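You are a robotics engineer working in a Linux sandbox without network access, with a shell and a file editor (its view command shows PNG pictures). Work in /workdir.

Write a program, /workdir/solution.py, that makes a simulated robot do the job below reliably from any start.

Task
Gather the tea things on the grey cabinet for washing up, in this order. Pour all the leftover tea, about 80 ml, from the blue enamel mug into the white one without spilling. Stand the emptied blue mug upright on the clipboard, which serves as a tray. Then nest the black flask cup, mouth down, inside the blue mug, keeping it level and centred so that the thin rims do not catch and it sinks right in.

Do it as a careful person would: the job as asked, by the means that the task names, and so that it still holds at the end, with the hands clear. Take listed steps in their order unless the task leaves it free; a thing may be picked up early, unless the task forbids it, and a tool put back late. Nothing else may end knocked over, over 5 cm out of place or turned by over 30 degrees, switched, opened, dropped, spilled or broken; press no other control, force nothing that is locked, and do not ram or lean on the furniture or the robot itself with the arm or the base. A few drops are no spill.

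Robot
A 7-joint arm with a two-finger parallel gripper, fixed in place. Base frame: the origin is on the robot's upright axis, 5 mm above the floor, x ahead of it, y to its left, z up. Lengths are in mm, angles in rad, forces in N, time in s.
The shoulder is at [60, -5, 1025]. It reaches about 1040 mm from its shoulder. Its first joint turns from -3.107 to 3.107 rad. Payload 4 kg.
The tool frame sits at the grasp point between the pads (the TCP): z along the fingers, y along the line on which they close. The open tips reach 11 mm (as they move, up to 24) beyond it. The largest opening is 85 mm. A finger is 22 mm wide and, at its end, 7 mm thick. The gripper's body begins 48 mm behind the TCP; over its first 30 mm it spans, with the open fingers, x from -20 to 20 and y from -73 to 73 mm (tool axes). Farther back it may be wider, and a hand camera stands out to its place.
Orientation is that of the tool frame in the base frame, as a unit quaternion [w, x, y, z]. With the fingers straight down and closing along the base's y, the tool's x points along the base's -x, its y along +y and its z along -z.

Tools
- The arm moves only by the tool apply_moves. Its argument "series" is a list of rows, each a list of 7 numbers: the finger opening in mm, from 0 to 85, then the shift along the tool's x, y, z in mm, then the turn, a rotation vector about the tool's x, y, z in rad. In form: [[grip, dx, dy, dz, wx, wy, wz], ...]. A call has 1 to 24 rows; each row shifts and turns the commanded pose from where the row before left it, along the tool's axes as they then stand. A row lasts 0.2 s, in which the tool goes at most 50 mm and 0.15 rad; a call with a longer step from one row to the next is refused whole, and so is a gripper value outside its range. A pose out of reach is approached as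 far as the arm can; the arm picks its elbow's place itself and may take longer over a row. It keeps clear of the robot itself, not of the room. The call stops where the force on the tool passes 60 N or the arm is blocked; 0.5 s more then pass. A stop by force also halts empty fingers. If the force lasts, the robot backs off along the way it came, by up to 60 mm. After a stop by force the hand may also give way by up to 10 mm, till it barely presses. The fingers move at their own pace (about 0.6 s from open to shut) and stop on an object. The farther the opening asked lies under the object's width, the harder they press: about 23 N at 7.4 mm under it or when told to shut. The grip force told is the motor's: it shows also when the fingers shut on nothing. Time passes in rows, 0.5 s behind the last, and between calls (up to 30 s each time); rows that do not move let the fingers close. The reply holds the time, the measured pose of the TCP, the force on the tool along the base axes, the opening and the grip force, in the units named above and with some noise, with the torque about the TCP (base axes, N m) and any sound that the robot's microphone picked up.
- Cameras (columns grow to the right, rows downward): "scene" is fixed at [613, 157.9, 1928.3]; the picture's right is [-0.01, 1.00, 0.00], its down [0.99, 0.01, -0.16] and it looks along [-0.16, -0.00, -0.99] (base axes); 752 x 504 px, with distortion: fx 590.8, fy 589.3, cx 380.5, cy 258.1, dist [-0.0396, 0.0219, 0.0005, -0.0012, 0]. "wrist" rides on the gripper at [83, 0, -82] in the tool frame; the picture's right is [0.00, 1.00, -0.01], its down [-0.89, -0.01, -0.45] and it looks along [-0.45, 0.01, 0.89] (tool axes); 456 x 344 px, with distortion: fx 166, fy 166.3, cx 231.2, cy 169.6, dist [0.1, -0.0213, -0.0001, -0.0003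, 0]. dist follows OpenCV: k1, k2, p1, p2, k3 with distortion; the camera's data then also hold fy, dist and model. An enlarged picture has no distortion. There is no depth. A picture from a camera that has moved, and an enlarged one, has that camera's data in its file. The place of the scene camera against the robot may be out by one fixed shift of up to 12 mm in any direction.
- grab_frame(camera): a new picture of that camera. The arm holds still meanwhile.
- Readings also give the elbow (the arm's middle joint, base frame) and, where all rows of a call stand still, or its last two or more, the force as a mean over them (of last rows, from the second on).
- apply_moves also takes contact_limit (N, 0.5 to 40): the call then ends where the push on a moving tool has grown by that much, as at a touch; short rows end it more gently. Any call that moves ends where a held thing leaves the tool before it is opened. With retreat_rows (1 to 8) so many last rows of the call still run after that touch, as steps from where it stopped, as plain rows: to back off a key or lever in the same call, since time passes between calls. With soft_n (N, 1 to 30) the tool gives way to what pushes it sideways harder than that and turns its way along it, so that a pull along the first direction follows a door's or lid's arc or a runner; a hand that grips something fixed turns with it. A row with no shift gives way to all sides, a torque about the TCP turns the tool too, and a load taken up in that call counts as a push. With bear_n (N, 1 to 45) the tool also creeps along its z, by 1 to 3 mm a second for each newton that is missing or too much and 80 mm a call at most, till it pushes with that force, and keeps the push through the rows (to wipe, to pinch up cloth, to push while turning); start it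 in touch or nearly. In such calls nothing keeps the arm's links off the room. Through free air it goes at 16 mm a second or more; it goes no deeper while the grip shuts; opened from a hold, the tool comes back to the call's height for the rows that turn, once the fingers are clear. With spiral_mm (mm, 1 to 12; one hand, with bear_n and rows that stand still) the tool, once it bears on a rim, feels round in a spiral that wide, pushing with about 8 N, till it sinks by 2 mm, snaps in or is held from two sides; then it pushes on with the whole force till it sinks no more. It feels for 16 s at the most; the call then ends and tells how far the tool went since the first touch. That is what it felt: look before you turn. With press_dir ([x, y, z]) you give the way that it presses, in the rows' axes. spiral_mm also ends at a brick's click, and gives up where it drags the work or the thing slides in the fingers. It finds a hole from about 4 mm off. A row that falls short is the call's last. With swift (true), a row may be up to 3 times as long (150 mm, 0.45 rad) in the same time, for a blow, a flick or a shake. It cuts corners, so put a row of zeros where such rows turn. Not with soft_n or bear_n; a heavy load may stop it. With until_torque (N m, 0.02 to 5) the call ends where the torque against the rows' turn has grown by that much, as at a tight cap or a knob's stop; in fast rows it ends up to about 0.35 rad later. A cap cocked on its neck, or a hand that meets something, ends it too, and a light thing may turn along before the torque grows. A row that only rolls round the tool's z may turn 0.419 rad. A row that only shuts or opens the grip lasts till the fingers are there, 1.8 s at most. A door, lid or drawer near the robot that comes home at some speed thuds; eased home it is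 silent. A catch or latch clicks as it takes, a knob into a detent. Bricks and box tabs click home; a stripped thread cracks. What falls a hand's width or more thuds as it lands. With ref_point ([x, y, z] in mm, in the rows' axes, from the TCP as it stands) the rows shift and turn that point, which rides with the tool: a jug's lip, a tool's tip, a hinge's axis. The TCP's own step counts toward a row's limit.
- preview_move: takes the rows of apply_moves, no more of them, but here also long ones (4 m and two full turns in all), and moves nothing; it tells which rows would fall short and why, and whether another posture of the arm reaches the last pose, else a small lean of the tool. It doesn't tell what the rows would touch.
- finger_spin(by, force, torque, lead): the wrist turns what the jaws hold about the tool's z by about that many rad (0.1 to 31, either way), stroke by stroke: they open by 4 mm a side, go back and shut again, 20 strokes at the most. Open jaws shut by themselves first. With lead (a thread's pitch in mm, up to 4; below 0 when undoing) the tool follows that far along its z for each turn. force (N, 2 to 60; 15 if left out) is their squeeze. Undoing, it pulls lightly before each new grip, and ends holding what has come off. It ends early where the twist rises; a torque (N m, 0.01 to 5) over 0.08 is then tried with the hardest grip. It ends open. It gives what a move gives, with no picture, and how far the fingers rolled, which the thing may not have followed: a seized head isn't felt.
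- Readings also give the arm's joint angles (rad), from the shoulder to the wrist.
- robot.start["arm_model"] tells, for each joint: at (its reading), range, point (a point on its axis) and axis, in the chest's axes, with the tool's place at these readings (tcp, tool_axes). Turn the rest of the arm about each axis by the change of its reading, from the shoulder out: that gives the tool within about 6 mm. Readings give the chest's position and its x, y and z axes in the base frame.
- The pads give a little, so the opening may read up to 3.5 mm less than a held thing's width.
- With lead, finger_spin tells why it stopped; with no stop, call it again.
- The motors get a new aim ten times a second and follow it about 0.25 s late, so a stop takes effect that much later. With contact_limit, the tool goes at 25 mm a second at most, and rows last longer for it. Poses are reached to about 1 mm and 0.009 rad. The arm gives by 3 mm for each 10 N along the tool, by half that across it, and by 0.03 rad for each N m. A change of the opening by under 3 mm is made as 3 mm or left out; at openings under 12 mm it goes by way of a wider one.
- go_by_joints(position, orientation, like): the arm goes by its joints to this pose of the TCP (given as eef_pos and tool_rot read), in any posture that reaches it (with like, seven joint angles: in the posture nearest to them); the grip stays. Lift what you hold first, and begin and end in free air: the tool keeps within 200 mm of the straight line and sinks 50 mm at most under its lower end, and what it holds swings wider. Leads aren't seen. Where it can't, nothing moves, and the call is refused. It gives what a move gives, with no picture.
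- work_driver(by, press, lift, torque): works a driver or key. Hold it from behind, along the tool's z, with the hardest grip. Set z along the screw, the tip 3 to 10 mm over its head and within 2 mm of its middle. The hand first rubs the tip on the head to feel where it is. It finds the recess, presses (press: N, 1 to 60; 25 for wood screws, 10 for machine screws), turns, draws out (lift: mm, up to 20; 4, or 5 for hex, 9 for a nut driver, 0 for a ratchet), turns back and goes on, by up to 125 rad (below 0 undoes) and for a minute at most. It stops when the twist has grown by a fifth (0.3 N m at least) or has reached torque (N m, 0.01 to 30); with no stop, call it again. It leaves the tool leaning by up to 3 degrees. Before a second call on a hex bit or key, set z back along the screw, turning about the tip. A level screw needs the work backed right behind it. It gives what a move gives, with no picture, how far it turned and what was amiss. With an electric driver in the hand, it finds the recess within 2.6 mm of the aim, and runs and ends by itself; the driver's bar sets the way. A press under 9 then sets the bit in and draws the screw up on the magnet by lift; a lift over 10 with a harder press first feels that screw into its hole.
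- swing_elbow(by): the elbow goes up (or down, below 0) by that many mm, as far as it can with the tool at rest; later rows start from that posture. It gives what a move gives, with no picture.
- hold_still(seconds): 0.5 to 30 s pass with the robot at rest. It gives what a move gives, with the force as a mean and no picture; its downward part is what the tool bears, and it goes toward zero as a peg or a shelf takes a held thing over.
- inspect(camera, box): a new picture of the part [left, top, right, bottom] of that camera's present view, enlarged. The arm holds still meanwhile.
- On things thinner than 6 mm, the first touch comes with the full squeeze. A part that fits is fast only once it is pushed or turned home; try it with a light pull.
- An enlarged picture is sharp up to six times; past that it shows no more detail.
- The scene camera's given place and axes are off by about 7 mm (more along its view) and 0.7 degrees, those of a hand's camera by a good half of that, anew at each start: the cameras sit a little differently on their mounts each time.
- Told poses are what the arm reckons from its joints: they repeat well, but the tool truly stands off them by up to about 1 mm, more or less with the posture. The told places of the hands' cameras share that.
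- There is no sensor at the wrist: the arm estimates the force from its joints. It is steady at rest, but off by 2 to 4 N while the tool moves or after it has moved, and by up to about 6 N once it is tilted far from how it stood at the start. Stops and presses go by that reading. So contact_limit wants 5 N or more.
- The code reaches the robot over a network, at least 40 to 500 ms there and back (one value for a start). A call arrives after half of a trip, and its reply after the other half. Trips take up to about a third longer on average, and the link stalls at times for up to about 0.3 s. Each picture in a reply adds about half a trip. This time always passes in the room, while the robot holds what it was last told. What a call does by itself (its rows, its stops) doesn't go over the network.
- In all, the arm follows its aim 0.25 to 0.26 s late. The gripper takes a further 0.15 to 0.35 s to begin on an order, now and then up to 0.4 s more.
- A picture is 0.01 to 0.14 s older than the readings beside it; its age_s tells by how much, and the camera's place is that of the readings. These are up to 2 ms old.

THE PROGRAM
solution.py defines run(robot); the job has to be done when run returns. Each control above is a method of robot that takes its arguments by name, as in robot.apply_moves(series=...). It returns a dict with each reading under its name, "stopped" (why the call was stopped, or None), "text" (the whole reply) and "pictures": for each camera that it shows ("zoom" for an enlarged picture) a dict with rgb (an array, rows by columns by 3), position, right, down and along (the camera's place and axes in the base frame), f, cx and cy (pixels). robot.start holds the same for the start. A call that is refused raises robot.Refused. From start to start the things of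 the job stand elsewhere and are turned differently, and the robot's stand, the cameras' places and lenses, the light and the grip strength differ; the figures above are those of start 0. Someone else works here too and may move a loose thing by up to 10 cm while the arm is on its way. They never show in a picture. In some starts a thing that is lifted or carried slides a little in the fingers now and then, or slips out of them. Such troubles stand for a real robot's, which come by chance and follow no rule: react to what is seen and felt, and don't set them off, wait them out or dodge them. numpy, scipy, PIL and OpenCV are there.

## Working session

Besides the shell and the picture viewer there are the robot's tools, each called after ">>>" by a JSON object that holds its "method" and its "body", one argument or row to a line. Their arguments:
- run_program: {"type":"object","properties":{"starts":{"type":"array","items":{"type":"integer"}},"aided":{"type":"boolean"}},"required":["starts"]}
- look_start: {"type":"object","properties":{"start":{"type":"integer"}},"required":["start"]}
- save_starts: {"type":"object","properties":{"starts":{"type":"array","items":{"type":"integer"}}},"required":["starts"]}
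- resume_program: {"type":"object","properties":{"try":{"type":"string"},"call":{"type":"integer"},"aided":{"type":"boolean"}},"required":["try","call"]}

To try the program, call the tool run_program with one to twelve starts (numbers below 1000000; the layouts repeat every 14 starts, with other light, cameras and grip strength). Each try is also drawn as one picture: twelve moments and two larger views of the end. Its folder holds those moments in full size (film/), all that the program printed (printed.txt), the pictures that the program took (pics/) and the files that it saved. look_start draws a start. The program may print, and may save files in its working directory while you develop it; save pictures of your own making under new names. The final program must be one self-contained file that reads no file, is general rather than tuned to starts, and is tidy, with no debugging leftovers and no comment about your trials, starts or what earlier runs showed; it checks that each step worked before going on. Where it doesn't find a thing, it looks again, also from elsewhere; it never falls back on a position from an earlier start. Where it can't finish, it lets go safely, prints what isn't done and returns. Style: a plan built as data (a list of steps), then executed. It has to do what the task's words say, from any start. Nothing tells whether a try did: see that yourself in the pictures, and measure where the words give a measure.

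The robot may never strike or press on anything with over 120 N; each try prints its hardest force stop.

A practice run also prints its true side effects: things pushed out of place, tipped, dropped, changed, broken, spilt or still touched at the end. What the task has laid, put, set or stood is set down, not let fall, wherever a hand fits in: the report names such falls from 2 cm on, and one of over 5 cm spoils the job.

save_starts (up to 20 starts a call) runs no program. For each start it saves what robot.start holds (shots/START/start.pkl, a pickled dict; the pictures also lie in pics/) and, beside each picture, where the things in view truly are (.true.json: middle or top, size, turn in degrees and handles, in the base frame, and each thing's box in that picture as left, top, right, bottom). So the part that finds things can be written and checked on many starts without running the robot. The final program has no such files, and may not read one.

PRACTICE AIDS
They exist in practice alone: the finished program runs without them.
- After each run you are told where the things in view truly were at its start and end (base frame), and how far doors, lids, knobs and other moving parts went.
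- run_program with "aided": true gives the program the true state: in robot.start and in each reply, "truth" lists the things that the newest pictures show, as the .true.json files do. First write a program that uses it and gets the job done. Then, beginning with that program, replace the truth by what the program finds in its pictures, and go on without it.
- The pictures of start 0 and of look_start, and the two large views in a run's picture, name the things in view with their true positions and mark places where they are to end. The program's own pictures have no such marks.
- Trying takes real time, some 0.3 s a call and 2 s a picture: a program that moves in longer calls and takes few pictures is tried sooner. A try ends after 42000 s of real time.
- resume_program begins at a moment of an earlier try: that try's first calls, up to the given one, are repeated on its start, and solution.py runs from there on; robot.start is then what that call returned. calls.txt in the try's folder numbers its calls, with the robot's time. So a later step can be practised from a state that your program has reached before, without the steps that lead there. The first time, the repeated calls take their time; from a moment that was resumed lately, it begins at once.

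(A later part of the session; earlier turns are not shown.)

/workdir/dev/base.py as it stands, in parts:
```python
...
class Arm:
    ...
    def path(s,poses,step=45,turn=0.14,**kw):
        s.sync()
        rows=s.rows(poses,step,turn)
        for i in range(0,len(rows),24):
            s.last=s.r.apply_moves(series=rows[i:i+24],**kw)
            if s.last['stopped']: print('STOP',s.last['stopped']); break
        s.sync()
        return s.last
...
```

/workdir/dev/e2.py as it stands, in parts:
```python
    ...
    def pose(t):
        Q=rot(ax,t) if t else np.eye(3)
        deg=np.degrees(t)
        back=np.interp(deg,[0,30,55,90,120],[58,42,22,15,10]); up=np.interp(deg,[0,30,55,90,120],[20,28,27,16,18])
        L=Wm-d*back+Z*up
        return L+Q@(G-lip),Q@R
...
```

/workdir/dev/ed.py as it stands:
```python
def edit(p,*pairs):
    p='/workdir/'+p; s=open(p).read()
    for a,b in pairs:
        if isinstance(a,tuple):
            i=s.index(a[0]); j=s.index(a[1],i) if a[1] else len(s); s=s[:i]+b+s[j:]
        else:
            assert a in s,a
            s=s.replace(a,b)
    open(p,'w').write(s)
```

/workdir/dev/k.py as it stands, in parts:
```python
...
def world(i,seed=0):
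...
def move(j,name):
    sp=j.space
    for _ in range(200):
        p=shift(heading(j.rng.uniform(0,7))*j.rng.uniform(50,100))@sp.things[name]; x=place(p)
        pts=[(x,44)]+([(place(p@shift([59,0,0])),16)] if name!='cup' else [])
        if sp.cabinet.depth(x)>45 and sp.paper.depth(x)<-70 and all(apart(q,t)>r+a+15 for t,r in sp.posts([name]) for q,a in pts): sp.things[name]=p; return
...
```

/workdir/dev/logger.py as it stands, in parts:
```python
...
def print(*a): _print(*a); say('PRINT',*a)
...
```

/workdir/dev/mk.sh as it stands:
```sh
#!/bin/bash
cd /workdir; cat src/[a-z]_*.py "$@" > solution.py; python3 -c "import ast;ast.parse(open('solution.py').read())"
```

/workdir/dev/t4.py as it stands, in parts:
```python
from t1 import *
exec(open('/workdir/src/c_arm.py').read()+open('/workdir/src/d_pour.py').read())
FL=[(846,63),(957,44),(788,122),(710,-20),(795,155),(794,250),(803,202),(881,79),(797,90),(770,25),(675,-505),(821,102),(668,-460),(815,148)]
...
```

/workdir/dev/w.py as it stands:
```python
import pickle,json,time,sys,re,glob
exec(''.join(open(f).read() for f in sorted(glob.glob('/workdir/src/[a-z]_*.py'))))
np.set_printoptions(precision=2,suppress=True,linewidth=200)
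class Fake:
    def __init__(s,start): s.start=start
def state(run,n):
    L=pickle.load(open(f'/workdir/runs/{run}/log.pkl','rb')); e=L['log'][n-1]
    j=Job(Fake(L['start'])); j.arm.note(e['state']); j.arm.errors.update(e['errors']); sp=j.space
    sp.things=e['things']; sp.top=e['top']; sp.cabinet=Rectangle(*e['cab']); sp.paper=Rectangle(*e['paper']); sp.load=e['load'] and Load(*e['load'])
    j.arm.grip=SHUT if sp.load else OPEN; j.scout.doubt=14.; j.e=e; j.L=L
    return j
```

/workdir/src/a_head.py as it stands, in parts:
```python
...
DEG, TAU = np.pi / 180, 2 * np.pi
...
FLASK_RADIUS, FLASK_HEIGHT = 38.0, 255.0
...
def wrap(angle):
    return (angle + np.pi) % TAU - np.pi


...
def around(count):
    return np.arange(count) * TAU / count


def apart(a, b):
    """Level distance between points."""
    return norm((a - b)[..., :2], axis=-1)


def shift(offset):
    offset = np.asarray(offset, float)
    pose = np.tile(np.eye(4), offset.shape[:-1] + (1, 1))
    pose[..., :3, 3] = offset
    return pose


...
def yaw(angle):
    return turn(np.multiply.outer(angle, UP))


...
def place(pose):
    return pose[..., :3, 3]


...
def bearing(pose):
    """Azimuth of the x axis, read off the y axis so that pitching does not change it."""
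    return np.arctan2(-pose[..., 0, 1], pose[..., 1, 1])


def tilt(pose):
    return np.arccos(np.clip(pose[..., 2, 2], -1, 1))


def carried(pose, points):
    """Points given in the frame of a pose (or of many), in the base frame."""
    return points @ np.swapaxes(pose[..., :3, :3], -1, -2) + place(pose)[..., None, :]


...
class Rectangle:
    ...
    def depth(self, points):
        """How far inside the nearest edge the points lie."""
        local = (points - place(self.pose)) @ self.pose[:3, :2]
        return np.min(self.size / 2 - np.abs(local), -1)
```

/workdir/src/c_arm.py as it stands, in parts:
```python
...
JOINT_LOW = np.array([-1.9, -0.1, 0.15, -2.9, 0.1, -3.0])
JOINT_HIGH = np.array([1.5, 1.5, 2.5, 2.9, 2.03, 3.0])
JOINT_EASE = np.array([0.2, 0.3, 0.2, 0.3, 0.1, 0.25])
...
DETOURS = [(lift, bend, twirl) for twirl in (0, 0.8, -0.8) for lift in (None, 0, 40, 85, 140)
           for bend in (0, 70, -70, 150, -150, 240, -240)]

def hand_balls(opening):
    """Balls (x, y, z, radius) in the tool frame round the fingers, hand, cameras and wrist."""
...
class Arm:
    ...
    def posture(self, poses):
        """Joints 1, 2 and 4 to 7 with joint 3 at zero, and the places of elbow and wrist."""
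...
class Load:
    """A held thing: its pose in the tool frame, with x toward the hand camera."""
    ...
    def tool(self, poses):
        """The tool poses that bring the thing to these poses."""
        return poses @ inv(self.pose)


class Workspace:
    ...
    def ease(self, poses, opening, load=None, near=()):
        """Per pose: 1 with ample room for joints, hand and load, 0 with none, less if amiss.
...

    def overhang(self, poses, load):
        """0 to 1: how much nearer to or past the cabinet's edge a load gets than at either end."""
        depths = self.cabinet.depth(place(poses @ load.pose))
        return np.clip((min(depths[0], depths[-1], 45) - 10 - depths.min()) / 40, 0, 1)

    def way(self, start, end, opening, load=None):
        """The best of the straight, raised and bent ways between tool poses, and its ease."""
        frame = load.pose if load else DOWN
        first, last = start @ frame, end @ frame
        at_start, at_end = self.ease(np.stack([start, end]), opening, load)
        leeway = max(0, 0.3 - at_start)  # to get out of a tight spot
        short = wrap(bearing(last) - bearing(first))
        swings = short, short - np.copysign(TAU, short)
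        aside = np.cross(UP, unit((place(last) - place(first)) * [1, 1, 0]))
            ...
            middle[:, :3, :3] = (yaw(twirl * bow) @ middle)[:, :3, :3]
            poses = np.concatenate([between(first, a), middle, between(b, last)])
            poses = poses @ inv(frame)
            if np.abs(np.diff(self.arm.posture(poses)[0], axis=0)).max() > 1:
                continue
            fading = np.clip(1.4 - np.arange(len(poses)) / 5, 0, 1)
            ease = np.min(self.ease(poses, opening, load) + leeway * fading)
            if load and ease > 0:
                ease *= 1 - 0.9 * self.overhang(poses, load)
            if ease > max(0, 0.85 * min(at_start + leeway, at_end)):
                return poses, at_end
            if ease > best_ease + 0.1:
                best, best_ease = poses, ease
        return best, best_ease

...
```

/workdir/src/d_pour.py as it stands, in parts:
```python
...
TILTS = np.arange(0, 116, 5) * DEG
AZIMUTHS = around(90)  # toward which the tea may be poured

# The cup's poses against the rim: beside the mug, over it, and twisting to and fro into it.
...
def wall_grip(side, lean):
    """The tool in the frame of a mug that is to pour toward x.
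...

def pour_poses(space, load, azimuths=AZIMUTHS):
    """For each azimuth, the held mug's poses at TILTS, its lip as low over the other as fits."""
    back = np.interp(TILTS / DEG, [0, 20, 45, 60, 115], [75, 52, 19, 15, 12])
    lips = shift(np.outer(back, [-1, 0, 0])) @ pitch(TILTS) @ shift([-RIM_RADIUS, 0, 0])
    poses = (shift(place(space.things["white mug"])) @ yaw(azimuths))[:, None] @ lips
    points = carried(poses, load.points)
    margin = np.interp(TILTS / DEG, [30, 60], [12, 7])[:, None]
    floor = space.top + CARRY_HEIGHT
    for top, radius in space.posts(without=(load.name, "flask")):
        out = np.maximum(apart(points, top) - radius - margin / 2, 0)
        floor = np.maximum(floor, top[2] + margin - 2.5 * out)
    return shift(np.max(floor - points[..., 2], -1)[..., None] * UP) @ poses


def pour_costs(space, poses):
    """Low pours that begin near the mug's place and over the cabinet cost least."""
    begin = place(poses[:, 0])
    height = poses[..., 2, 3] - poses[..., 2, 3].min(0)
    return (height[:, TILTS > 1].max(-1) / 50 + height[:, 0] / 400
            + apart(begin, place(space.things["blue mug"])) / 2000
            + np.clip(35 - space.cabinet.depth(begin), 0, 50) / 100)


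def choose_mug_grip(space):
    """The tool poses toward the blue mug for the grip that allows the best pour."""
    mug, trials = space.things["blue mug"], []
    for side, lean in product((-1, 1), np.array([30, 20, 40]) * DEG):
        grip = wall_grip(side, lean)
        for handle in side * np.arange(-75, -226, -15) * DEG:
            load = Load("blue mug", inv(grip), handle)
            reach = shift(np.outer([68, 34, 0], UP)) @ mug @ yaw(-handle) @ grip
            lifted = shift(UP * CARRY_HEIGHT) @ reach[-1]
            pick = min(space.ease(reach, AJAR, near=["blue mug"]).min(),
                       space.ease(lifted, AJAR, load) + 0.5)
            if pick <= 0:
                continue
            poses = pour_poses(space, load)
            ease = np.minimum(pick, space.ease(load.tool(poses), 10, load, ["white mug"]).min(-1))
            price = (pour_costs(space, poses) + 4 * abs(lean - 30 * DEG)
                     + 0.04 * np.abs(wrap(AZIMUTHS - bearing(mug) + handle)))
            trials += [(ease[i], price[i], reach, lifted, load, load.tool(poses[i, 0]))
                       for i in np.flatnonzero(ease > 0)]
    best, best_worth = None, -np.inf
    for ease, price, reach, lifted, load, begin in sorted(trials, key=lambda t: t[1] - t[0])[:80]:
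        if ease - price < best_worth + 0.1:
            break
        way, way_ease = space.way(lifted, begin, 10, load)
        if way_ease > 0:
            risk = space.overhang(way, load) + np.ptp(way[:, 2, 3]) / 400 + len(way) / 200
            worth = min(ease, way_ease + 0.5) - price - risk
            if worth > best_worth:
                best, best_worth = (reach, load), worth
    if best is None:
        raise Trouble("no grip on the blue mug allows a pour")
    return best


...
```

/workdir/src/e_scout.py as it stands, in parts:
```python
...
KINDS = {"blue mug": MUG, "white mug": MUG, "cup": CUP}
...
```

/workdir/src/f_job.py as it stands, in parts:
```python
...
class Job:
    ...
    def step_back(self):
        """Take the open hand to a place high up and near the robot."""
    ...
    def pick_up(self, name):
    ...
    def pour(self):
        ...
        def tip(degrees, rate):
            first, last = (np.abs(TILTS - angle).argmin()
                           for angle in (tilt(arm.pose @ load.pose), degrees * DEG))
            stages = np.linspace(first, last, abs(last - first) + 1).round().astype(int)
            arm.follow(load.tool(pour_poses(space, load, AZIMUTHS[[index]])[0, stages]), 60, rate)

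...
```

```bash
cd /workdir/dev && ( (python3 k.py 2 'white mug'; python3 k.py 3 'white mug') > /tmp/k0 & (python3 k.py 4 'white mug'; python3 k.py 5 'blue mug') > /tmp/k1; wait; cat /tmp/k0 /tmp/k1 | sed 's/ok .*|B/ok |B/;s/|C.*) / /')
```

```text
28 2 white mug ok |B (17,0) (21,0) lean30|P (12,0)d54 |S (26,0)d155 (3,0)d155  8s
29 2 white mug TROUBLE no grip on the blue mug allows a pour 0.7/0.7(5,0) 1.0/0.7(47,0) |B (25,0) 4s
30 2 white mug ok |B (22,0) (17,0) lean30|P 0.5/0.5(26,0)d61 |S 1.0/0.5(27,0)d85 (3,0)d85  8s
31 2 white mug ok |B (21,0) (59,0) lean30|P 0.5/0.5(11,0)d137 |S 1.0/0.5(28,0)d142 (3,0)d142  9s
32 2 white mug ok |B (21,0) (30,0) lean30|P (19,0)d135 |S (22,0)d103 (3,0)d103  10s
33 2 white mug ok |B (21,0) 0.8/0.8(36,0) lean30|P 1.0/0.9(19,0)d55 |S 1.0/0.5(44,71)d83 (3,0)d103  14s
34 2 white mug ok |B (21,0) (40,0) lean30|P 1.0/0.8(4,0)d165 |S (18,0)d169 (3,0)d176  4s
35 2 white mug ok |B (21,0) (68,0) lean30|P (15,0)d91 |S 1.0/0.9(26,0)d119 (3,0)d119  8s
36 2 white mug ok |B (21,0) 0.5/0.5(39,0) lean30|P 0.5/0.5(25,0)d71 |S 1.0/0.5(20,0)d32 (3,0)d163  11s
37 2 white mug ok |B (21,0) 1.0/0.9(67,0) lean30|P 0.3/0.5(17,0)d123 |S 1.0/0.5(22,0)d136 (3,0)d136  9s
38 2 white mug ok |B (21,0) (33,0) lean30|P 0.9/1.0(21,0)d33 |S 1.0/0.9(36,0)d51 (3,0)d145  7s
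39 2 white mug ok |B (21,0) (75,0) lean30|P 0.4/0.4(14,0)d142 |S 1.0/0.4(33,0)d133 (3,0)d133  7s
40 2 white mug ok |B (21,0) (17,0) lean30|P (11,0)d155 |S (27,0)d155 (3,0)d160  9s
41 2 white mug ok |B (21,0) (22,0) lean30|P 1.0/0.5(30,40)d23 |S 1.0/0.5(47,26)d23 (3,0)d145  15s
28 3 white mug ok |B (17,0) (21,0) lean30|P (12,0)d54 |S (27,0)d151 (3,0)d155  8s
29 3 white mug TROUBLE no grip on the blue mug allows a pour 0.7/0.7(5,0) 1.0/0.7(40,0) |B (21,0) 4s
30 3 white mug ok |B (62,0) (70,0) lean30|P 0.8/1.0(31,74)d61 |S (36,71)d85 (3,0)d85  9s
31 3 white mug ok |B 1.0/0.9(21,0) (56,0) lean30|P 0.6/0.7(19,40)d137 |S 1.0/0.7(35,26)d142 (3,0)d142  12s
32 3 white mug ok |B (21,0) 1.0/0.9(34,0) lean30|P (19,0)d149 |S (21,0)d103 (3,0)d103  9s
33 3 white mug ok |B (21,0) 0.8/0.8(36,0) lean30|P 0.9/0.8(20,0)d57 |S 1.0/0.3(35,0)d13 (3,0)d103  13s
34 3 white mug ok |B (17,0) (70,0) lean30|P 1.0/0.9(6,0)d165 |S (26,27)d176 (3,0)d176  5s
35 3 white mug ok |B (14,0) (68,0) lean30|P 1.0/0.9(10,0)d91 |S (22,0)d119 (3,0)d119  8s
36 3 white mug ok |B (17,0) 0.5/0.5(13,0) lean30|P 0.6/0.5(25,0)d71 |S 1.0/0.5(27,0)d156 (3,0)d163  11s
37 3 white mug ok |B (17,0) 1.0/0.9(67,0) lean30|P (8,0)d123 |S 1.0/0.9(25,0)d136 (3,0)d136  9s
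38 3 white mug ok |B (21,0) (24,0) lean30|P (13,0)d168 |S (28,0)d145 (3,0)d145  6s
39 3 white mug ok |B (17,0) (66,0) lean40|P 0.4/0.5(17,0)d127 |S 1.0/0.5(26,0)d127 (3,0)d133  7s
40 3 white mug ok |B (17,0) (18,0) lean30|P (15,0)d162 |S (28,0)d160 (3,0)d160  8s
41 3 white mug ok |B (21,0) (14,0) lean30|P 0.4/0.3(22,0)d24 |S 1.0/0.2(37,0)d-66 (3,0)d145  21s
28 4 white mug ok |B (17,0) (24,0) lean30|P 1.0/0.9(14,0)d54 |S (30,0)d153 (3,0)d155  9s
29 4 white mug ok |B (21,0) (56,0) lean20|P 0.2/0.4(13,0)d127 |S 1.0/0.4(32,0)d127 (3,0)d172  6s
30 4 white mug ok |B (22,0) (17,0) lean30|P 0.5/0.5(26,0)d61 |S 1.0/0.5(27,0)d85 (3,0)d85  9s
31 4 white mug ok |B (17,0) 1.0/0.9(44,0) lean30|P (9,0)d137 |S 1.0/0.9(28,0)d142 (3,0)d142  9s
32 4 white mug ok |B (21,0) 1.0/0.9(56,0) lean30|P (18,0)d149 |S (27,0)d103 (3,0)d103  10s
33 4 white mug ok |B (21,0) (66,0) lean30|P (56,74)d50 |S (49,71)d50 (3,0)d103  10s
34 4 white mug ok |B (17,0) (70,0) lean30|P (6,0)d165 |S (23,0)d170 (3,0)d176  6s
35 4 white mug ok |B (17,0) (68,0) lean30|P 1.0/0.9(11,0)d91 |S (22,0)d119 (3,0)d119  8s
36 4 white mug ok |B (21,0) (62,0) lean30|P 0.6/1.0(23,0)d-22 |S 1.0/0.7(42,0)d-8 (3,0)d163  24s
37 4 white mug ok |B (21,0) 1.0/0.9(64,0) lean20|P 0.3/0.5(18,0)d123 |S 1.0/0.5(25,0)d136 (3,0)d136  9s
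38 4 white mug ok |B (21,0) (32,0) lean30|P 0.4/0.6(17,0)d150 |S 1.0/0.6(32,0)d145 (3,0)d145  6s
39 4 white mug ok |B (21,0) 0.3/0.3(74,0) lean40|P 0.1/0.1(16,0)d109 |S 1.0/0.1(30,0)d80 (3,0)d133  7s
40 4 white mug ok |B (21,0) (9,0) lean30|P (5,0)d164 |S (21,0)d160 (3,0)d160  8s
41 4 white mug ok |B (62,0) (28,0) lean30|P 1.0/0.9(14,0)d65 |S (20,0)d145 (3,0)d145  10s
28 5 blue mug ok |B (18,0) (14,0) lean30|P 0.9/0.8(19,0)d58 |S 1.0/0.9(27,0)d114 (3,0)d155  9s
29 5 blue mug ok |B (21,0) (63,0) lean30|P 0.2/0.2(15,0)d84 |S 1.0/0.2(26,0)d159 (3,0)d172  10s
30 5 blue mug ok |B (66,0) (6,0) lean30|P 0.5/0.3(20,0)d79 |S 1.0/0.8(35,0)d-50 (3,0)d85  16s
31 5 blue mug ok |B (21,0) 0.6/0.5(56,0) lean30|P 0.2/0.4(41,40)d0 |S 1.0/0.9(51,26)d0 (3,0)d142  17s
32 5 blue mug ok |B (21,0) (22,0) lean30|P (19,0)d146 |S (26,0)d103 (3,0)d103  8s
33 5 blue mug ok |B (21,0) (70,0) lean30|P (11,0)d127 |S (20,0)d103 (3,0)d103  10s
34 5 blue mug ok |B (17,0) (70,0) lean30|P (7,0)d129 |S (21,0)d129 (3,0)d176  7s
35 5 blue mug ok |B (17,0) (72,0) lean30|P (7,0)d129 |S 1.0/0.9(26,0)d119 (3,0)d119  7s
36 5 blue mug ok |B (21,0) (28,0) lean30|P (31,74)d28 |S (49,71)d28 (3,0)d163  15s
37 5 blue mug ok |B (21,0) 0.8/0.7(48,0) lean30|P 0.5/0.4(27,0)d49 |S 1.0/0.3(36,0)d23 (3,0)d136  18s
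38 5 blue mug ok |B (21,0) (24,0) lean30|P (9,0)d190 |S (26,0)d145 (3,0)d145  5s
39 5 blue mug ok |B (21,0) (75,0) lean30|P 0.2/0.7(9,0)d150 |S 1.0/0.7(29,0)d59 (3,0)d133  5s
40 5 blue mug ok |B (21,0) (21,0) lean30|P (12,0)d181 |S (24,0)d160 (3,0)d160  7s
41 5 blue mug ok |B (17,0) (55,0) lean30|P 1.0/0.7(48,85)d61 |S 1.0/0.7(47,70)d61 (3,0)d145  20s
```

```bash
cd /workdir && python3 - <<'EOF'
import sys; sys.path.insert(0,'dev')
from ed import edit
edit('src/d_pour.py',
('''AZIMUTHS = around(90)  # toward which the tea may be poured
''','''
# Courses of a pour: the azimuth of the lip at each of the TILTS, steady or veering to either side.
COURSES = np.vstack([around(60)[:, None] + veer * TILTS for veer in (0, -0.25, 0.25, -0.5, 0.5)])
'''),
('def pour_poses(space, load, azimuths=AZIMUTHS):','def pour_poses(space, load, courses=COURSES):'),
('For each azimuth, the held','For each course, the held'),
('(shift(place(space.things["white mug"])) @ yaw(azimuths))[:, None] @ lips','shift(place(space.things["white mug"])) @ yaw(courses) @ lips'),
('''    """Low pours that''','''    """Low, steady pours that'''),
('''            + apart(begin''','''            + np.abs(wrap(bearing(poses[:, -1]) - bearing(poses[:, 0]))) / 10
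            + apart(begin'''),
('''        grip = wall_grip(side, lean)
''','''        grip = wall_grip(side, lean)
        tools = pour_poses(space, Load("blue mug", inv(grip), np.pi)) @ grip
        courses = COURSES[space.ease(tools, 10, near=KINDS).min(-1) > 0]
'''),
('''            if pick <= 0:
                continue
            poses = pour_poses(space, load)''','''            if pick <= 0 or not len(courses):
                continue
            poses = pour_poses(space, load, courses)'''),
('wrap(AZIMUTHS - bearing','wrap(courses[:, 0] - bearing'))
edit('src/f_job.py',('AZIMUTHS[[index]])[0, stages]','COURSES[index])[stages]'))
edit('src/c_arm.py',('(0, 70, -70, 150, -150, 240, -240)','(0, 50, -50, 100, -100, 160, -160, 240, -240)'))
EOF
cd dev; (python3 k.py 0 > /tmp/k0 & python3 k.py 2 'white mug' > /tmp/k1; wait; cat /tmp/k0 /tmp/k1 | sed 's/ok .*|B/ok |B/;s/|C.*) / /')
```

```text
28 0  ok |B (17,0) (14,0) lean30|P (24,74)d54 |S (26,0)d92 (3,0)d155  3s
29 0  ok |B (21,0) (55,0) lean30|P (6,0)d128 |S (24,0)d154 (3,0)d172  4s
30 0  ok |B 1.0/0.9(66,0) 1.0/0.9(66,0) lean30|P 0.8/0.8(17,0)d61 |S 1.0/0.8(20,0)d85 (3,0)d85  5s
31 0  ok |B 1.0/0.9(21,0) 1.0/0.9(63,0) lean30|P 0.0/1.0(10,0)d128 |S (29,0)d128 (3,0)d142  3s
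32 0  ok |B (18,0) 1.0/0.9(56,0) lean30|P (12,0)d97 |S (25,0)d97 (3,0)d103  5s
33 0  ok |B (21,0) (70,0) lean30|P (9,0)d117 |S (20,0)d103 (3,0)d103  4s
34 0  ok |B (21,0) (40,0) lean30|P (5,0)d141 |S (22,0)d141 (3,0)d176  4s
35 0  ok |B (17,0) (68,0) lean30|P (11,0)d91 |S (27,0)d119 (3,0)d119  5s
36 0  ok |B (17,0) 0.6/0.6(43,0) lean30|P 1.0/0.8(15,0)d71 |S (25,0)d99 (3,0)d163  7s
37 0  ok |B (17,0) 1.0/0.9(59,0) lean30|P (5,0)d123 |S (21,0)d136 (3,0)d136  3s
38 0  ok |B (21,0) (24,0) lean30|P (11,0)d202 |S (26,0)d145 (3,0)d145  4s
39 0  ok |B (17,0) (67,0) lean30|P 0.9/0.7(12,0)d148 |S 1.0/0.7(33,26)d54 (3,0)d133  11s
40 0  ok |B (21,0) (21,0) lean30|P (10,0)d164 |S (25,0)d160 (3,0)d160  5s
41 0  ok |B (17,0) 1.0/0.9(55,0) lean30|P (10,0)d65 |S (21,0)d145 (3,0)d145  5s
28 2 white mug ok |B (17,0) (21,0) lean30|P (12,0)d54 |S (26,0)d133 (3,0)d155  4s
29 2 white mug TROUBLE no grip on the blue mug allows a pour 0.7/0.7(5,0) 1.0/0.7(47,0) |B (25,0) 1s
30 2 white mug ok |B (22,0) (17,0) lean30|P 0.5/0.5(26,0)d61 |S 1.0/0.5(27,0)d85 (3,0)d85  3s
31 2 white mug ok |B (21,0) 1.0/0.9(52,0) lean30|P 0.8/0.8(5,0)d114 |S 1.0/0.8(23,0)d114 (3,0)d142  3s
32 2 white mug ok |B (21,0) (30,0) lean30|P (20,0)d138 |S (22,0)d103 (3,0)d103  5s
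33 2 white mug ok |B (21,0) 1.0/0.9(59,0) lean30|P (9,0)d117 |S (19,0)d103 (3,0)d103  3s
34 2 white mug ok |B (21,0) (40,0) lean30|P 1.0/0.8(4,0)d165 |S (18,0)d169 (3,0)d176  3s
35 2 white mug ok |B (21,0) (68,0) lean30|P (11,0)d91 |S (24,0)d119 (3,0)d119  4s
36 2 white mug ok |B (21,0) (62,0) lean30|P 0.9/1.0(12,0)d71 |S 1.0/0.9(31,0)d78 (3,0)d163  4s
37 2 white mug ok |B (21,0) 0.8/0.8(44,0) lean30|P 1.0/0.9(20,0)d79 |S (30,0)d88 (3,0)d136  3s
38 2 white mug ok |B (21,0) (20,0) lean30|P (8,0)d184 |S (22,0)d145 (3,0)d145  3s
39 2 white mug ok |B (21,0) (67,0) lean30|P (10,0)d148 |S 1.0/0.9(31,0)d100 (3,0)d133  3s
40 2 white mug ok |B (21,0) (21,0) lean30|P (11,0)d155 |S (27,0)d155 (3,0)d160  6s
41 2 white mug ok |B (21,0) 0.6/0.6(37,0) lean30|P 0.6/0.8(31,0)d65 |S (27,0)d145 (3,0)d145  8s
```

```bash
cd /workdir/dev && cat > k4.py <<'EOF'
exec(open('k.py').read().split("if __name__")[0])
i=int(sys.argv[1]); j=world(i+28,int(sys.argv[2])); sp,arm=j.space,j.arm
if sys.argv[3:]: move(j,sys.argv[3])
print({n:(place(p)[:2],round(bearing(p)/DEG)) for n,p in sp.things.items()})
for lean in (30,20):
  for side in (-1,1):
    load=Load('blue mug',inv(wall_grip(side,lean*DEG)),side*-150*DEG)
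    poses=pour_poses(sp,load); T=load.tool(poses); E=sp.ease(T,10,load,['white mug']); A=arm.posture(T)[0]; C=pour_costs(sp,poses)
    J=np.minimum(A-JOINT_LOW,JOINT_HIGH-A)/JOINT_EASE
    o=[]
    for a in np.argsort(C-E.min(1))[:8]:
        k=E[a].argmin(); q=J[a,k].argmin(); why='q%d=%.2f'%([1,2,4,5,6,7][q],A[a,k,q]) if J[a,k].min()<=E[a,k]+1e-6 else 'gap'
        o.append('%d>%d:%.1f %s@%d c%.2f'%(*wrap(COURSES[a,[0,-1]])/DEG,E[a].min(),why,k*5,C[a]))
    print(lean,side,' | '.join(o))
EOF
python3 k4.py 3 0; python3 k4.py 1 2 'white mug'; python3 k4.py 1 3 'white mug'; python3 k4.py 0 0; grep -h 'TRUTH!' ../runs/*/notes.txt | grep -v 'tilt [1-9]' | cut -c1-160
```

```text
{'blue mug': (array([494.7 , 118.22]), 132), 'white mug': (array([611.52, -71.21]), -72), 'cup': (array([583., 193.]), 146), 'flask': (array([710., -20.]), 0)}
30 -1 -65>-94:0.0 gap@115 c0.10 | -36>-93:0.1 gap@115 c0.16 | -90>-90:-0.0 q6=2.03@115 c0.07 | -96>-96:-0.1 gap@40 c0.07 | -42>-99:-0.2 gap@115 c0.16 | -72>-100:-0.2 gap@115 c0.11 | -59>-88:-0.2 q6=2.05@115 c0.10 | -102>-102:-0.3 gap@35 c0.08
30 1 90>90:0.8 gap@115 c0.71 | 65>94:0.7 gap@115 c0.78 | 72>100:0.7 gap@115 c0.82 | 47>105:0.6 gap@55 c0.74 | 84>84:0.6 gap@115 c0.74 | 54>111:0.7 gap@115 c0.81 | 59>88:0.5 gap@55 c0.70 | 59>117:0.7 gap@110 c0.85
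20 -1 -96>-96:-0.1 gap@40 c0.07 | -65>-94:-0.1 q6=2.04@115 c0.10 | -42>-99:-0.2 gap@115 c0.16 | -72>-100:-0.2 gap@115 c0.11 | -102>-102:-0.3 gap@35 c0.08 | -36>-93:-0.3 q6=2.06@115 c0.16 | -47>-105:-0.4 gap@115 c0.16 | -78>-106:-0.5 gap@115 c0.11
20 1 54>111:0.5 gap@115 c0.81 | 59>117:0.5 gap@115 c0.85 | 90>118:0.5 gap@115 c0.88 | 95>124:0.5 gap@115 c0.93 | 65>123:0.5 gap@115 c0.93 | 84>112:0.5 gap@115 c0.94 | 102>130:0.5 gap@115 c1.00 | 72>129:0.5 gap@115 c1.03
{'blue mug': (array([619.32,  60.97]), 29), 'white mug': (array([787.34, -28.61]), -36), 'cup': (array([751., 170.]), 125), 'flask': (array([946.57,  50.44]), 0)}
30 -1 -102>-102:-0.7 q4=0.00@0 c0.10 | -47>-105:-0.7 q4=0.00@35 c0.15 | -96>-96:-0.7 q4=0.00@0 c0.15 | -54>-111:-0.7 q4=0.00@35 c0.15 | 54>82:-0.7 q4=0.00@15 c0.15 | -102>-130:-0.7 q4=0.00@0 c0.16 | 59>88:-0.7 q4=0.00@5 c0.16 | 65>94:-0.7 q4=0.00@0 c0.17
30 1 -102>-102:-0.7 q4=0.00@0 c0.12 | -59>-88:-0.7 q4=0.00@10 c0.14 | -42>-99:-0.7 q4=0.00@25 c0.14 | -47>-105:-0.7 q4=0.00@20 c0.15 | -54>-111:-0.7 q4=0.00@15 c0.15 | -96>-96:-0.7 q4=0.00@0 c0.15 | 59>88:-0.7 q4=0.00@35 c0.16 | 65>94:-0.7 q4=0.00@30 c0.17
20 -1 -108>-108:-0.7 q4=0.00@0 c0.10 | -102>-102:-0.7 q4=0.00@0 c0.10 | -114>-114:-0.7 q4=0.00@0 c0.11 | -120>-120:-0.7 q4=0.00@0 c0.11 | -96>-96:-0.7 q4=0.00@0 c0.15 | -54>-111:-0.7 q4=0.00@30 c0.15 | -108>-136:-0.7 q4=0.00@0 c0.15 | 54>82:-0.7 q4=0.00@10 c0.15
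20 1 -102>-102:-0.7 q4=0.00@0 c0.12 | -59>-88:-0.7 q4=0.00@5 c0.14 | -47>-105:-0.7 q4=0.00@15 c0.15 | -54>-111:-0.7 q4=0.00@10 c0.15 | -96>-96:-0.7 q4=0.00@0 c0.15 | 59>88:-0.7 q4=0.00@30 c0.16 | 65>94:-0.7 q4=0.00@30 c0.17 | 72>100:-0.7 q4=0.00@25 c0.17
{'blue mug': (array([619.32,  60.97]), 29), 'white mug': (array([745.7 ,  65.12]), -36), 'cup': (array([751., 170.]), 125), 'flask': (array([952.26,  44.57]), 0)}
30 -1 -65>-94:0.3 gap@70 c0.44 | -72>-100:0.3 gap@70 c0.44 | -54>-111:0.3 gap@70 c0.47 | -59>-117:0.3 gap@70 c0.48 | -47>-105:0.1 q4=0.17@50 c0.47 | -65>-123:0.1 q4=0.17@35 c0.49 | -59>-88:-0.1 q4=0.13@55 c0.43 | 84>141:-0.7 q4=0.00@0 c0.18
30 1 90>118:1.0 q4=0.34@35 c0.13 | 65>123:1.0 gap@0 c0.17 | 72>129:1.0 gap@0 c0.17 | 78>135:1.0 gap@0 c0.18 | 59>117:0.8 gap@100 c0.16 | 84>141:0.8 q4=0.30@35 c0.18 | 84>112:0.7 gap@105 c0.13 | 78>106:0.3 gap@105 c0.13
20 -1 -65>-94:0.3 gap@70 c0.44 | -72>-100:0.3 gap@70 c0.44 | -54>-111:0.3 gap@70 c0.47 | -59>-117:0.3 gap@70 c0.48 | -65>-123:0.3 gap@70 c0.49 | -72>-129:-0.3 q4=0.10@25 c0.49 | 90>147:-0.7 q4=0.00@0 c0.25 | 95>153:-0.7 q4=0.00@0 c0.29
20 1 90>118:0.5 gap@115 c0.13 | 65>123:0.5 gap@115 c0.17 | 72>129:0.5 gap@115 c0.17 | 78>135:0.5 gap@115 c0.18 | 84>141:0.5 gap@115 c0.18 | 84>112:0.4 gap@115 c0.13 | 90>147:0.5 gap@115 c0.25 | 59>117:0.4 q4=0.22@45 c0.16
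{'blue mug': (array([509.68,  44.7 ]), 122), 'white mug': (array([695.16,   1.1 ]), 147), 'cup': (array([635., 223.]), -171), 'flask': (array([846.,  63.]), 0)}
30 -1 -96>-96:1.0 gap@0 c0.11 | -78>-106:1.0 gap@0 c0.14 | -90>-90:1.0 q6=1.93@115 c0.10 | -84>-112:1.0 gap@0 c0.14 | -90>-118:1.0 gap@0 c0.15 | -65>-94:1.0 gap@0 c0.19 | -72>-100:1.0 gap@0 c0.16 | -65>-123:1.0 gap@0 c0.24
30 1 36>93:0.5 gap@115 c0.23 | 65>94:0.4 gap@115 c0.19 | 90>90:0.3 gap@115 c0.16 | 95>95:0.4 gap@115 c0.25 | 59>88:0.3 gap@115 c0.22 | 72>100:0.2 gap@115 c0.16 | 95>153:0.4 gap@105 c0.35 | 42>99:0.3 gap@115 c0.26
20 -1 -96>-96:0.5 gap@115 c0.11 | -102>-102:0.5 gap@115 c0.11 | -78>-106:0.5 gap@115 c0.14 | -84>-112:0.5 gap@115 c0.14 | -90>-118:0.5 gap@115 c0.15 | -96>-124:0.5 gap@115 c0.16 | -72>-100:0.5 gap@115 c0.16 | -102>-130:0.5 gap@80 c0.16
20 1 102>159:0.2 gap@90 c0.44 | 95>153:0.0 gap@90 c0.35 | -72>-129:-0.1 q4=0.12@35 c0.21 | -84>-112:-0.3 q4=0.10@15 c0.14 | 90>147:-0.2 gap@95 c0.26 | 59>88:-0.2 gap@115 c0.22 | 90>90:-0.3 gap@115 c0.16 | 84>141:-0.3 gap@95 c0.22
[39 128s] TRUTH! blue mug [471.0, 206.0, 943.0] 176.0 -> [476.0, 210.0, 931.0] 144.0 tilt 0 tcp [456.1, 184.1, 980.1]
[55 84s] TRUTH! white mug [641.0, -1.0, 938.0] -104.0 -> [649.0, 6.0, 938.0] -96.0 tilt 0 tcp [646.7, -108.3, 988.8]
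[44 71s] TRUTH! white mug [594.0, 125.0, 931.0] -146.0 -> [591.0, 67.0, 931.0] -146.0 tilt 0 tcp [531.7, 221.9, 951.0]
```

```bash
cd /workdir/dev && cat > k5.py <<'EOF'
exec(open('k.py').read().split("if __name__")[0])
i=int(sys.argv[1]); j=world(i+28,int(sys.argv[2])); sp,arm=j.space,j.arm
way=sp.way
def w(a,b,o,load=None):
    r=way(a,b,o,load)
    if load and r[0] is not None:
        f=sys._getframe(1).f_locals
        print(sys._getframe(1).f_code.co_name,'side',np.sign(load.pose[1,3]),'handle %d'%(load.handle/DEG),'az %d'%(bearing(b@load.pose)/DEG),'way ease %.2f len %d lift %d over %.2f'%(r[1],len(r[0]),np.ptp(r[0][:,2,3]),sp.overhang(r[0],load)),*(['ease %.2f price %.2f'%(f['ease'],f['price'])] if np.ndim(f['ease'])==0 else ['ease %.2f price %.2f'%(f['ease'][f['index']],f['price'][f['index']])]))
    return r
sp.way=w
j.step_back(); j.pick_up('blue mug'); j.path=[]; j.pour()
W=np.concatenate(j.path); l=sp.load
B=np.vstack([hand_balls(10),np.c_[carried(l.pose,l.points),np.zeros(len(l.points))]])
g=apart(carried(W,B[:,:3]),place(sp.things['flask']))-B[:,3]-FLASK_RADIUS
k,b=np.unravel_index(g.argmin(),g.shape); print('flask gap',g.min(),B[b],tilt(W[k]@l.pose)/DEG)
EOF
python3 k5.py 3 0; python3 k5.py 0 0; grep flask ../runs/020_start3/notes.txt
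```

```text
choose_mug_grip side -1.0 handle 195 az -66 way ease 1.00 len 10 lift 4 over 0.00 ease 0.04 price 0.11
choose side -1.0 handle 195 az -66 way ease 1.00 len 10 lift 4 over 0.00 ease 0.04 price 0.12
flask gap 12.923947904443494 [-24.5  -81.    42.44   0.  ] 115.0
choose_mug_grip side -1.0 handle 225 az -90 way ease 0.36 len 16 lift 4 over 0.00 ease 0.64 price 0.11
choose side -1.0 handle 225 az -78 way ease 1.00 len 24 lift 85 over 0.00 ease 1.00 price 0.18
flask gap 51.8195784357022 [-29.5 -81.   51.1   0. ] 105.0
[8 2s] flask 10.5 [ 732.   -39.1 1156.6] None
[27 37s] flask 10.9 10.9 [ 732.   -39.1 1156.6] [710.0, -20.0, 1036.0]
[30 37s] flask 10.8 [ 730.1  -50.5 1163.5] [710.0, -20.0, 1036.0]
[33 44s] flask 14.2 [ 718.1  -14.5 1163.5] [710.0, -20.0, 1036.0]
[42 65s] flask 8.6 11.6 [ 718.1  -14.5 1163.5] [710.0, -20.0, 1036.0]
[98 149s] flask 8.9 12.8 [ 718.1  -14.5 1163.5] [710.0, -20.0, 1036.0]
```

```bash
cd /workdir && python3 - <<'EOF'
import sys; sys.path.insert(0,'dev')
from ed import edit
edit('src/c_arm.py',
(('    def overhang(','    def way('),'''    def hazard(self, poses, load):
        """0 to 1: how much higher or nearer the cabinet's edge a load gets than at either end."""
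        places = place(poses @ load.pose)
        depths, heights = self.cabinet.depth(places), places[:, 2]
        overhang = max(0, min(depths[0], depths[-1], 45) - 10 - depths.min())
        return min(1, overhang / 40 + (heights.max() - max(heights[0], heights[-1])) / 100)

'''),('0.9 * self.overhang(','0.9 * self.hazard('),
('if ease > best_ease + 0.1:','if ease > best_ease + 0.05:'))
edit('src/d_pour.py',
('''            risk = space.overhang(way, load) + np.ptp(way[:, 2, 3]) / 400 + len(way) / 200
            worth = min(ease, way_ease + 0.5) - price - risk
''','''            worth = min(ease, way_ease + 0.5) - price - space.hazard(way, load) - len(way) / 200
'''))
EOF
cd dev; sed -i 's/overhang/hazard/' k5.py; ( (python3 k.py 0; python3 k.py 6 cup) > /tmp/k0 & (python3 k.py 3 'white mug'; python3 k.py 5 'blue mug') > /tmp/k1; wait; cat /tmp/k0 /tmp/k1 | sed 's/ok .*|B/ok |B/;s/|C.*lean/ /')
```

```text
28 0  ok |B (17,0) (14,0) lean30|P 1.0/0.7(13,0)d54 |S 1.0/0.9(26,0)d144 (3,0)d155  0|N 1.0/0.7(23,0)d87 (35,0) 4s
29 0  ok |B (21,0) (55,0) lean30|P (6,0)d128 |S (24,0)d154 (3,0)d172  14|N 1.0/0.6(28,0)d77 (6,0) 4s
30 0  ok |B 1.0/0.9(66,0) 1.0/0.9(66,0) lean30|P 0.8/0.8(17,0)d61 |S 1.0/0.8(20,0)d85 (3,0)d85  0|N 1.0/0.7(28,0)d43 0.9/0.8(31,0) 6s
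31 0  ok |B 1.0/0.9(21,0) 1.0/0.9(63,0) lean30|P 0.0/1.0(10,0)d128 |S (29,0)d128 (3,0)d142  0|N 1.0/0.7(33,0)d62 (14,0) 3s
32 0  ok |B (18,0) 1.0/0.9(56,0) lean30|P (12,0)d97 |S (25,0)d97 (3,0)d103  0|N 1.0/0.7(31,0)d23 0.8/0.8(24,0) 6s
33 0  ok |B (21,0) (70,0) lean30|P (9,0)d117 |S (20,0)d103 (3,0)d103  14|N 1.0/0.6(22,0)d86 (13,0) 5s
34 0  ok |B (21,0) (40,0) lean30|P (5,0)d141 |S (22,0)d141 (3,0)d176  0|N 1.0/0.7(29,0)d96 (16,0) 4s
35 0  ok |B (17,0) (68,0) lean30|P (11,0)d91 |S (27,0)d119 (3,0)d119  0|N 1.0/0.7(28,0)d39 (24,0) 5s
36 0  ok |B (17,0) 0.6/0.6(43,0) lean30|P 1.0/0.8(15,0)d71 |S (25,0)d99 (3,0)d163  0|N 1.0/0.6(22,0)d113 (35,0) 7s
37 0  ok |B (17,0) 1.0/0.9(59,0) lean30|P (5,0)d123 |S (21,0)d136 (3,0)d136  0|N 1.0/0.7(28,0)d64 (20,0) 3s
38 0  ok |B (21,0) (24,0) lean30|P (11,0)d202 |S (26,0)d145 (3,0)d145  8|N 0.9/0.7(33,0)d65 (37,0) 4s
39 0  ok |B (17,0) (67,0) lean30|P 0.9/0.7(12,0)d148 |S 1.0/0.5(28,0)d54 (3,0)d133  0|N 1.0/0.7(30,0)d54 (16,0) 12s
40 0  ok |B (21,0) (21,0) lean30|P (10,0)d164 |S (25,0)d160 (3,0)d160  20|N 1.0/0.7(17,0)d42 (11,0) 6s
41 0  ok |B (17,0) 1.0/0.9(55,0) lean30|P (10,0)d65 |S (21,0)d145 (3,0)d145  0|N 1.0/0.6(23,0)d76 (9,0) 6s
28 6 cup ok |B (21,0) (18,0) lean30|P (14,0)d54 |S (26,0)d155 (3,0)d155  8|N 1.0/0.7(22,0)d106 (25,0) 3s
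29 6 cup ok |B (21,0) (55,0) lean30|P (6,0)d128 |S (24,0)d172 (3,0)d172  20|N 0.9/0.6(26,0)d87 (26,0) 2s
30 6 cup ok |B 1.0/0.9(66,0) 1.0/0.9(66,0) lean30|P 0.9/1.0(14,0)d61 |S (19,0)d85 (3,0)d85  0|N 1.0/0.6(27,0)d61 0.9/0.9(24,0) 7s
31 6 cup ok |B (21,0) 1.0/0.9(63,0) lean30|P 0.0/1.0(10,0)d128 |S (29,0)d128 (3,0)d142  0|N 1.0/0.7(30,0)d64 (24,0) 3s
32 6 cup ok |B (18,0) 1.0/0.9(56,0) lean30|P (12,0)d97 |S (25,0)d97 (3,0)d103  14|N 1.0/0.7(35,0)d59 (58,0) 7s
33 6 cup ok |B (21,0) (70,0) lean30|P (9,0)d117 |S (20,0)d103 (3,0)d103  20|N 1.0/0.7(22,0)d117 (6,0) 4s
34 6 cup ok |B (21,0) (40,0) lean30|P (5,0)d141 |S (22,0)d141 (3,0)d176  8|N 1.0/0.7(24,0)d66 (29,0) 6s
35 6 cup ok |B (17,0) (68,0) lean30|P (11,0)d91 |S 1.0/0.9(27,0)d119 (3,0)d119  0|N 1.0/0.7(33,0)d41 (20,0) 5s
36 6 cup ok |B (21,0) 0.6/0.6(43,0) lean30|P 1.0/0.8(15,0)d71 |S (25,0)d99 (3,0)d163  20|N 1.0/0.6(25,0)d46 (19,0) 5s
37 6 cup ok |B (17,0) 1.0/0.9(67,0) lean30|P 1.0/0.9(10,0)d123 |S (22,0)d136 (3,0)d136  8|N 1.0/0.7(25,0)d44 (10,0) 5s
38 6 cup ok |B (21,0) (24,0) lean30|P (11,0)d202 |S (26,0)d145 (3,0)d145  0|N 1.0/0.7(20,0)d98 (20,0) 4s
39 6 cup ok |B (17,0) (67,0) lean30|P (9,0)d148 |S 1.0/0.9(26,0)d133 (3,0)d133  0|N 1.0/0.7(26,0)d66 (20,0) 3s
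40 6 cup ok |B (21,0) (21,0) lean30|P (10,0)d164 |S (25,0)d160 (3,0)d160  0|N 1.0/0.7(18,0)d110 (24,0) 5s
41 6 cup ok |B (17,0) 1.0/0.9(55,0) lean30|P (7,0)d65 |S (22,0)d116 (3,0)d145  0|N 1.0/0.7(26,0)d52 (9,0) 5s
28 3 white mug ok |B (17,0) (24,0) lean30|P (12,0)d54 |S (27,0)d155 (3,0)d155  0|N 1.0/0.7(18,0)d173 (20,0) 4s
29 3 white mug ok |B (21,0) (10,0) lean30|P 1.0/0.9(12,0)d71 |S (32,0)d70 (3,0)d172  20|N 1.0/0.7(20,0)d145 (15,0) 2s
30 3 white mug ok |B (62,0) 1.0/0.9(66,0) lean30|P 0.7/1.0(15,0)d61 |S (24,0)d85 (3,0)d85  0|N 1.0/0.7(27,0)d62 0.9/0.9(27,0) 5s
31 3 white mug ok |B 1.0/0.9(21,0) (56,0) lean30|P 0.9/1.0(8,0)d116 |S (25,0)d116 (3,0)d142  0|N 1.0/0.7(33,0)d62 1.0/0.9(69,0) 4s
32 3 white mug ok |B (21,0) 1.0/0.9(34,0) lean30|P (18,0)d149 |S (21,0)d103 (3,0)d103  0|N 1.0/0.7(31,0)d23 0.8/0.8(24,0) 5s
33 3 white mug ok |B (21,0) 1.0/0.9(59,0) lean30|P (10,0)d117 |S (20,0)d103 (3,0)d103  14|N 1.0/0.6(22,0)d86 (13,0) 3s
34 3 white mug ok |B (17,0) (70,0) lean30|P 1.0/0.9(6,0)d165 |S 1.0/0.9(22,0)d132 (3,0)d176  0|N 1.0/0.7(29,0)d96 (20,0) 4s
35 3 white mug ok |B (14,0) (68,0) lean30|P (10,0)d91 |S (22,0)d119 (3,0)d119  0|N 1.0/0.7(28,0)d39 (24,0) 5s
36 3 white mug ok |B (17,0) (14,0) lean30|P (7,0)d71 |S (27,0)d78 (3,0)d163  0|N 1.0/0.7(18,0)d125 (20,0) 5s
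37 3 white mug ok |B (17,0) 1.0/0.9(67,0) lean30|P (8,0)d123 |S 1.0/0.9(25,0)d136 (3,0)d136  0|N 1.0/0.7(28,0)d58 (24,0) 5s
38 3 white mug ok |B (21,0) (20,0) lean30|P (13,0)d168 |S (28,0)d145 (3,0)d145  8|N 0.9/0.7(33,0)d65 (33,0) 5s
39 3 white mug ok |B (17,0) 1.0/0.9(64,0) lean30|P 0.5/0.5(18,0)d113 |S 1.0/0.5(27,0)d113 (3,0)d133  0|N 1.0/0.7(30,0)d54 (16,0) 2s
40 3 white mug ok |B (17,0) (18,0) lean30|P (16,0)d156 |S (29,0)d156 (3,0)d160  14|N 0.9/0.7(29,0)d42 (24,0) 4s
41 3 white mug ok |B (21,0) 0.9/0.9(18,0) lean30|P 0.6/0.5(19,0)d65 |S 1.0/0.4(33,0)d75 (3,0)d145  0|N 1.0/0.6(23,0)d76 (9,0) 7s
28 5 blue mug ok |B (18,0) (14,0) lean30|P 1.0/0.8(17,0)d58 |S (26,0)d92 (3,0)d155  0|N 1.0/0.7(23,0)d87 (35,0) 4s
29 5 blue mug ok |B (21,0) 1.0/0.9(55,0) lean30|P (11,0)d84 |S (24,0)d154 (3,0)d172  14|N 1.0/0.6(28,0)d77 (6,0) 4s
30 5 blue mug ok |B (66,0) (66,0) lean30|P 0.8/0.8(17,0)d121 |S 1.0/0.8(20,0)d85 (3,0)d85  0|N 1.0/0.7(28,0)d43 0.9/0.8(31,0) 4s
31 5 blue mug ok |B (21,0) 0.6/0.6(56,0) lean30|P 0.4/0.5(35,40)d-17 |S 1.0/0.6(42,0)d-17 (3,0)d142  0|N 0.9/0.7(26,0)d120 1.0/0.9(50,0) 20s
32 5 blue mug ok |B (21,0) (22,0) lean30|P (20,0)d149 |S (26,0)d103 (3,0)d103  0|N 1.0/0.7(31,0)d23 (65,0) 5s
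33 5 blue mug ok |B (21,0) (70,0) lean30|P (11,0)d127 |S (20,0)d103 (3,0)d103  14|N 1.0/0.6(22,0)d86 (13,0) 5s
34 5 blue mug ok |B (17,0) (70,0) lean30|P (7,0)d129 |S (21,0)d129 (3,0)d176  0|N 1.0/0.7(29,0)d96 (20,0) 5s
35 5 blue mug ok |B (17,0) (68,0) lean30|P (8,0)d129 |S (27,0)d119 (3,0)d119  0|N 1.0/0.7(28,0)d39 (24,0) 4s
36 5 blue mug ok |B (21,0) (7,0) lean30|P (18,0)d159 |S (23,0)d159 (3,0)d163  0|N 1.0/0.7(15,0)d125 (16,0) 4s
37 5 blue mug ok |B (21,0) (63,0) lean30|P (9,0)d137 |S (21,0)d136 (3,0)d136  0|N 1.0/0.7(28,0)d64 (20,0) 4s
38 5 blue mug ok |B (21,0) (24,0) lean30|P (10,0)d190 |S (26,0)d145 (3,0)d145  8|N 0.9/0.7(33,0)d65 (37,0) 4s
39 5 blue mug ok |B (21,0) (71,0) lean30|P 0.9/0.7(8,0)d160 |S 1.0/0.5(28,0)d54 (3,0)d133  0|N 1.0/0.7(30,0)d54 (16,0) 12s
40 5 blue mug ok |B (21,0) 0.9/0.9(21,0) lean30|P 1.0/0.9(12,0)d181 |S (25,0)d160 (3,0)d160  20|N 1.0/0.7(17,0)d42 (11,0) 5s
41 5 blue mug ok |B (17,0) (55,0) lean30|P 0.5/1.0(5,0)d115 |S (21,0)d141 (3,0)d145  0|N 1.0/0.6(23,0)d76 0.9/0.9(12,0) 9s
```

```bash
cd /workdir && dev/mk.sh dev/logger.py && awk 'length>100' src/*.py
```

```text
(no output)
```

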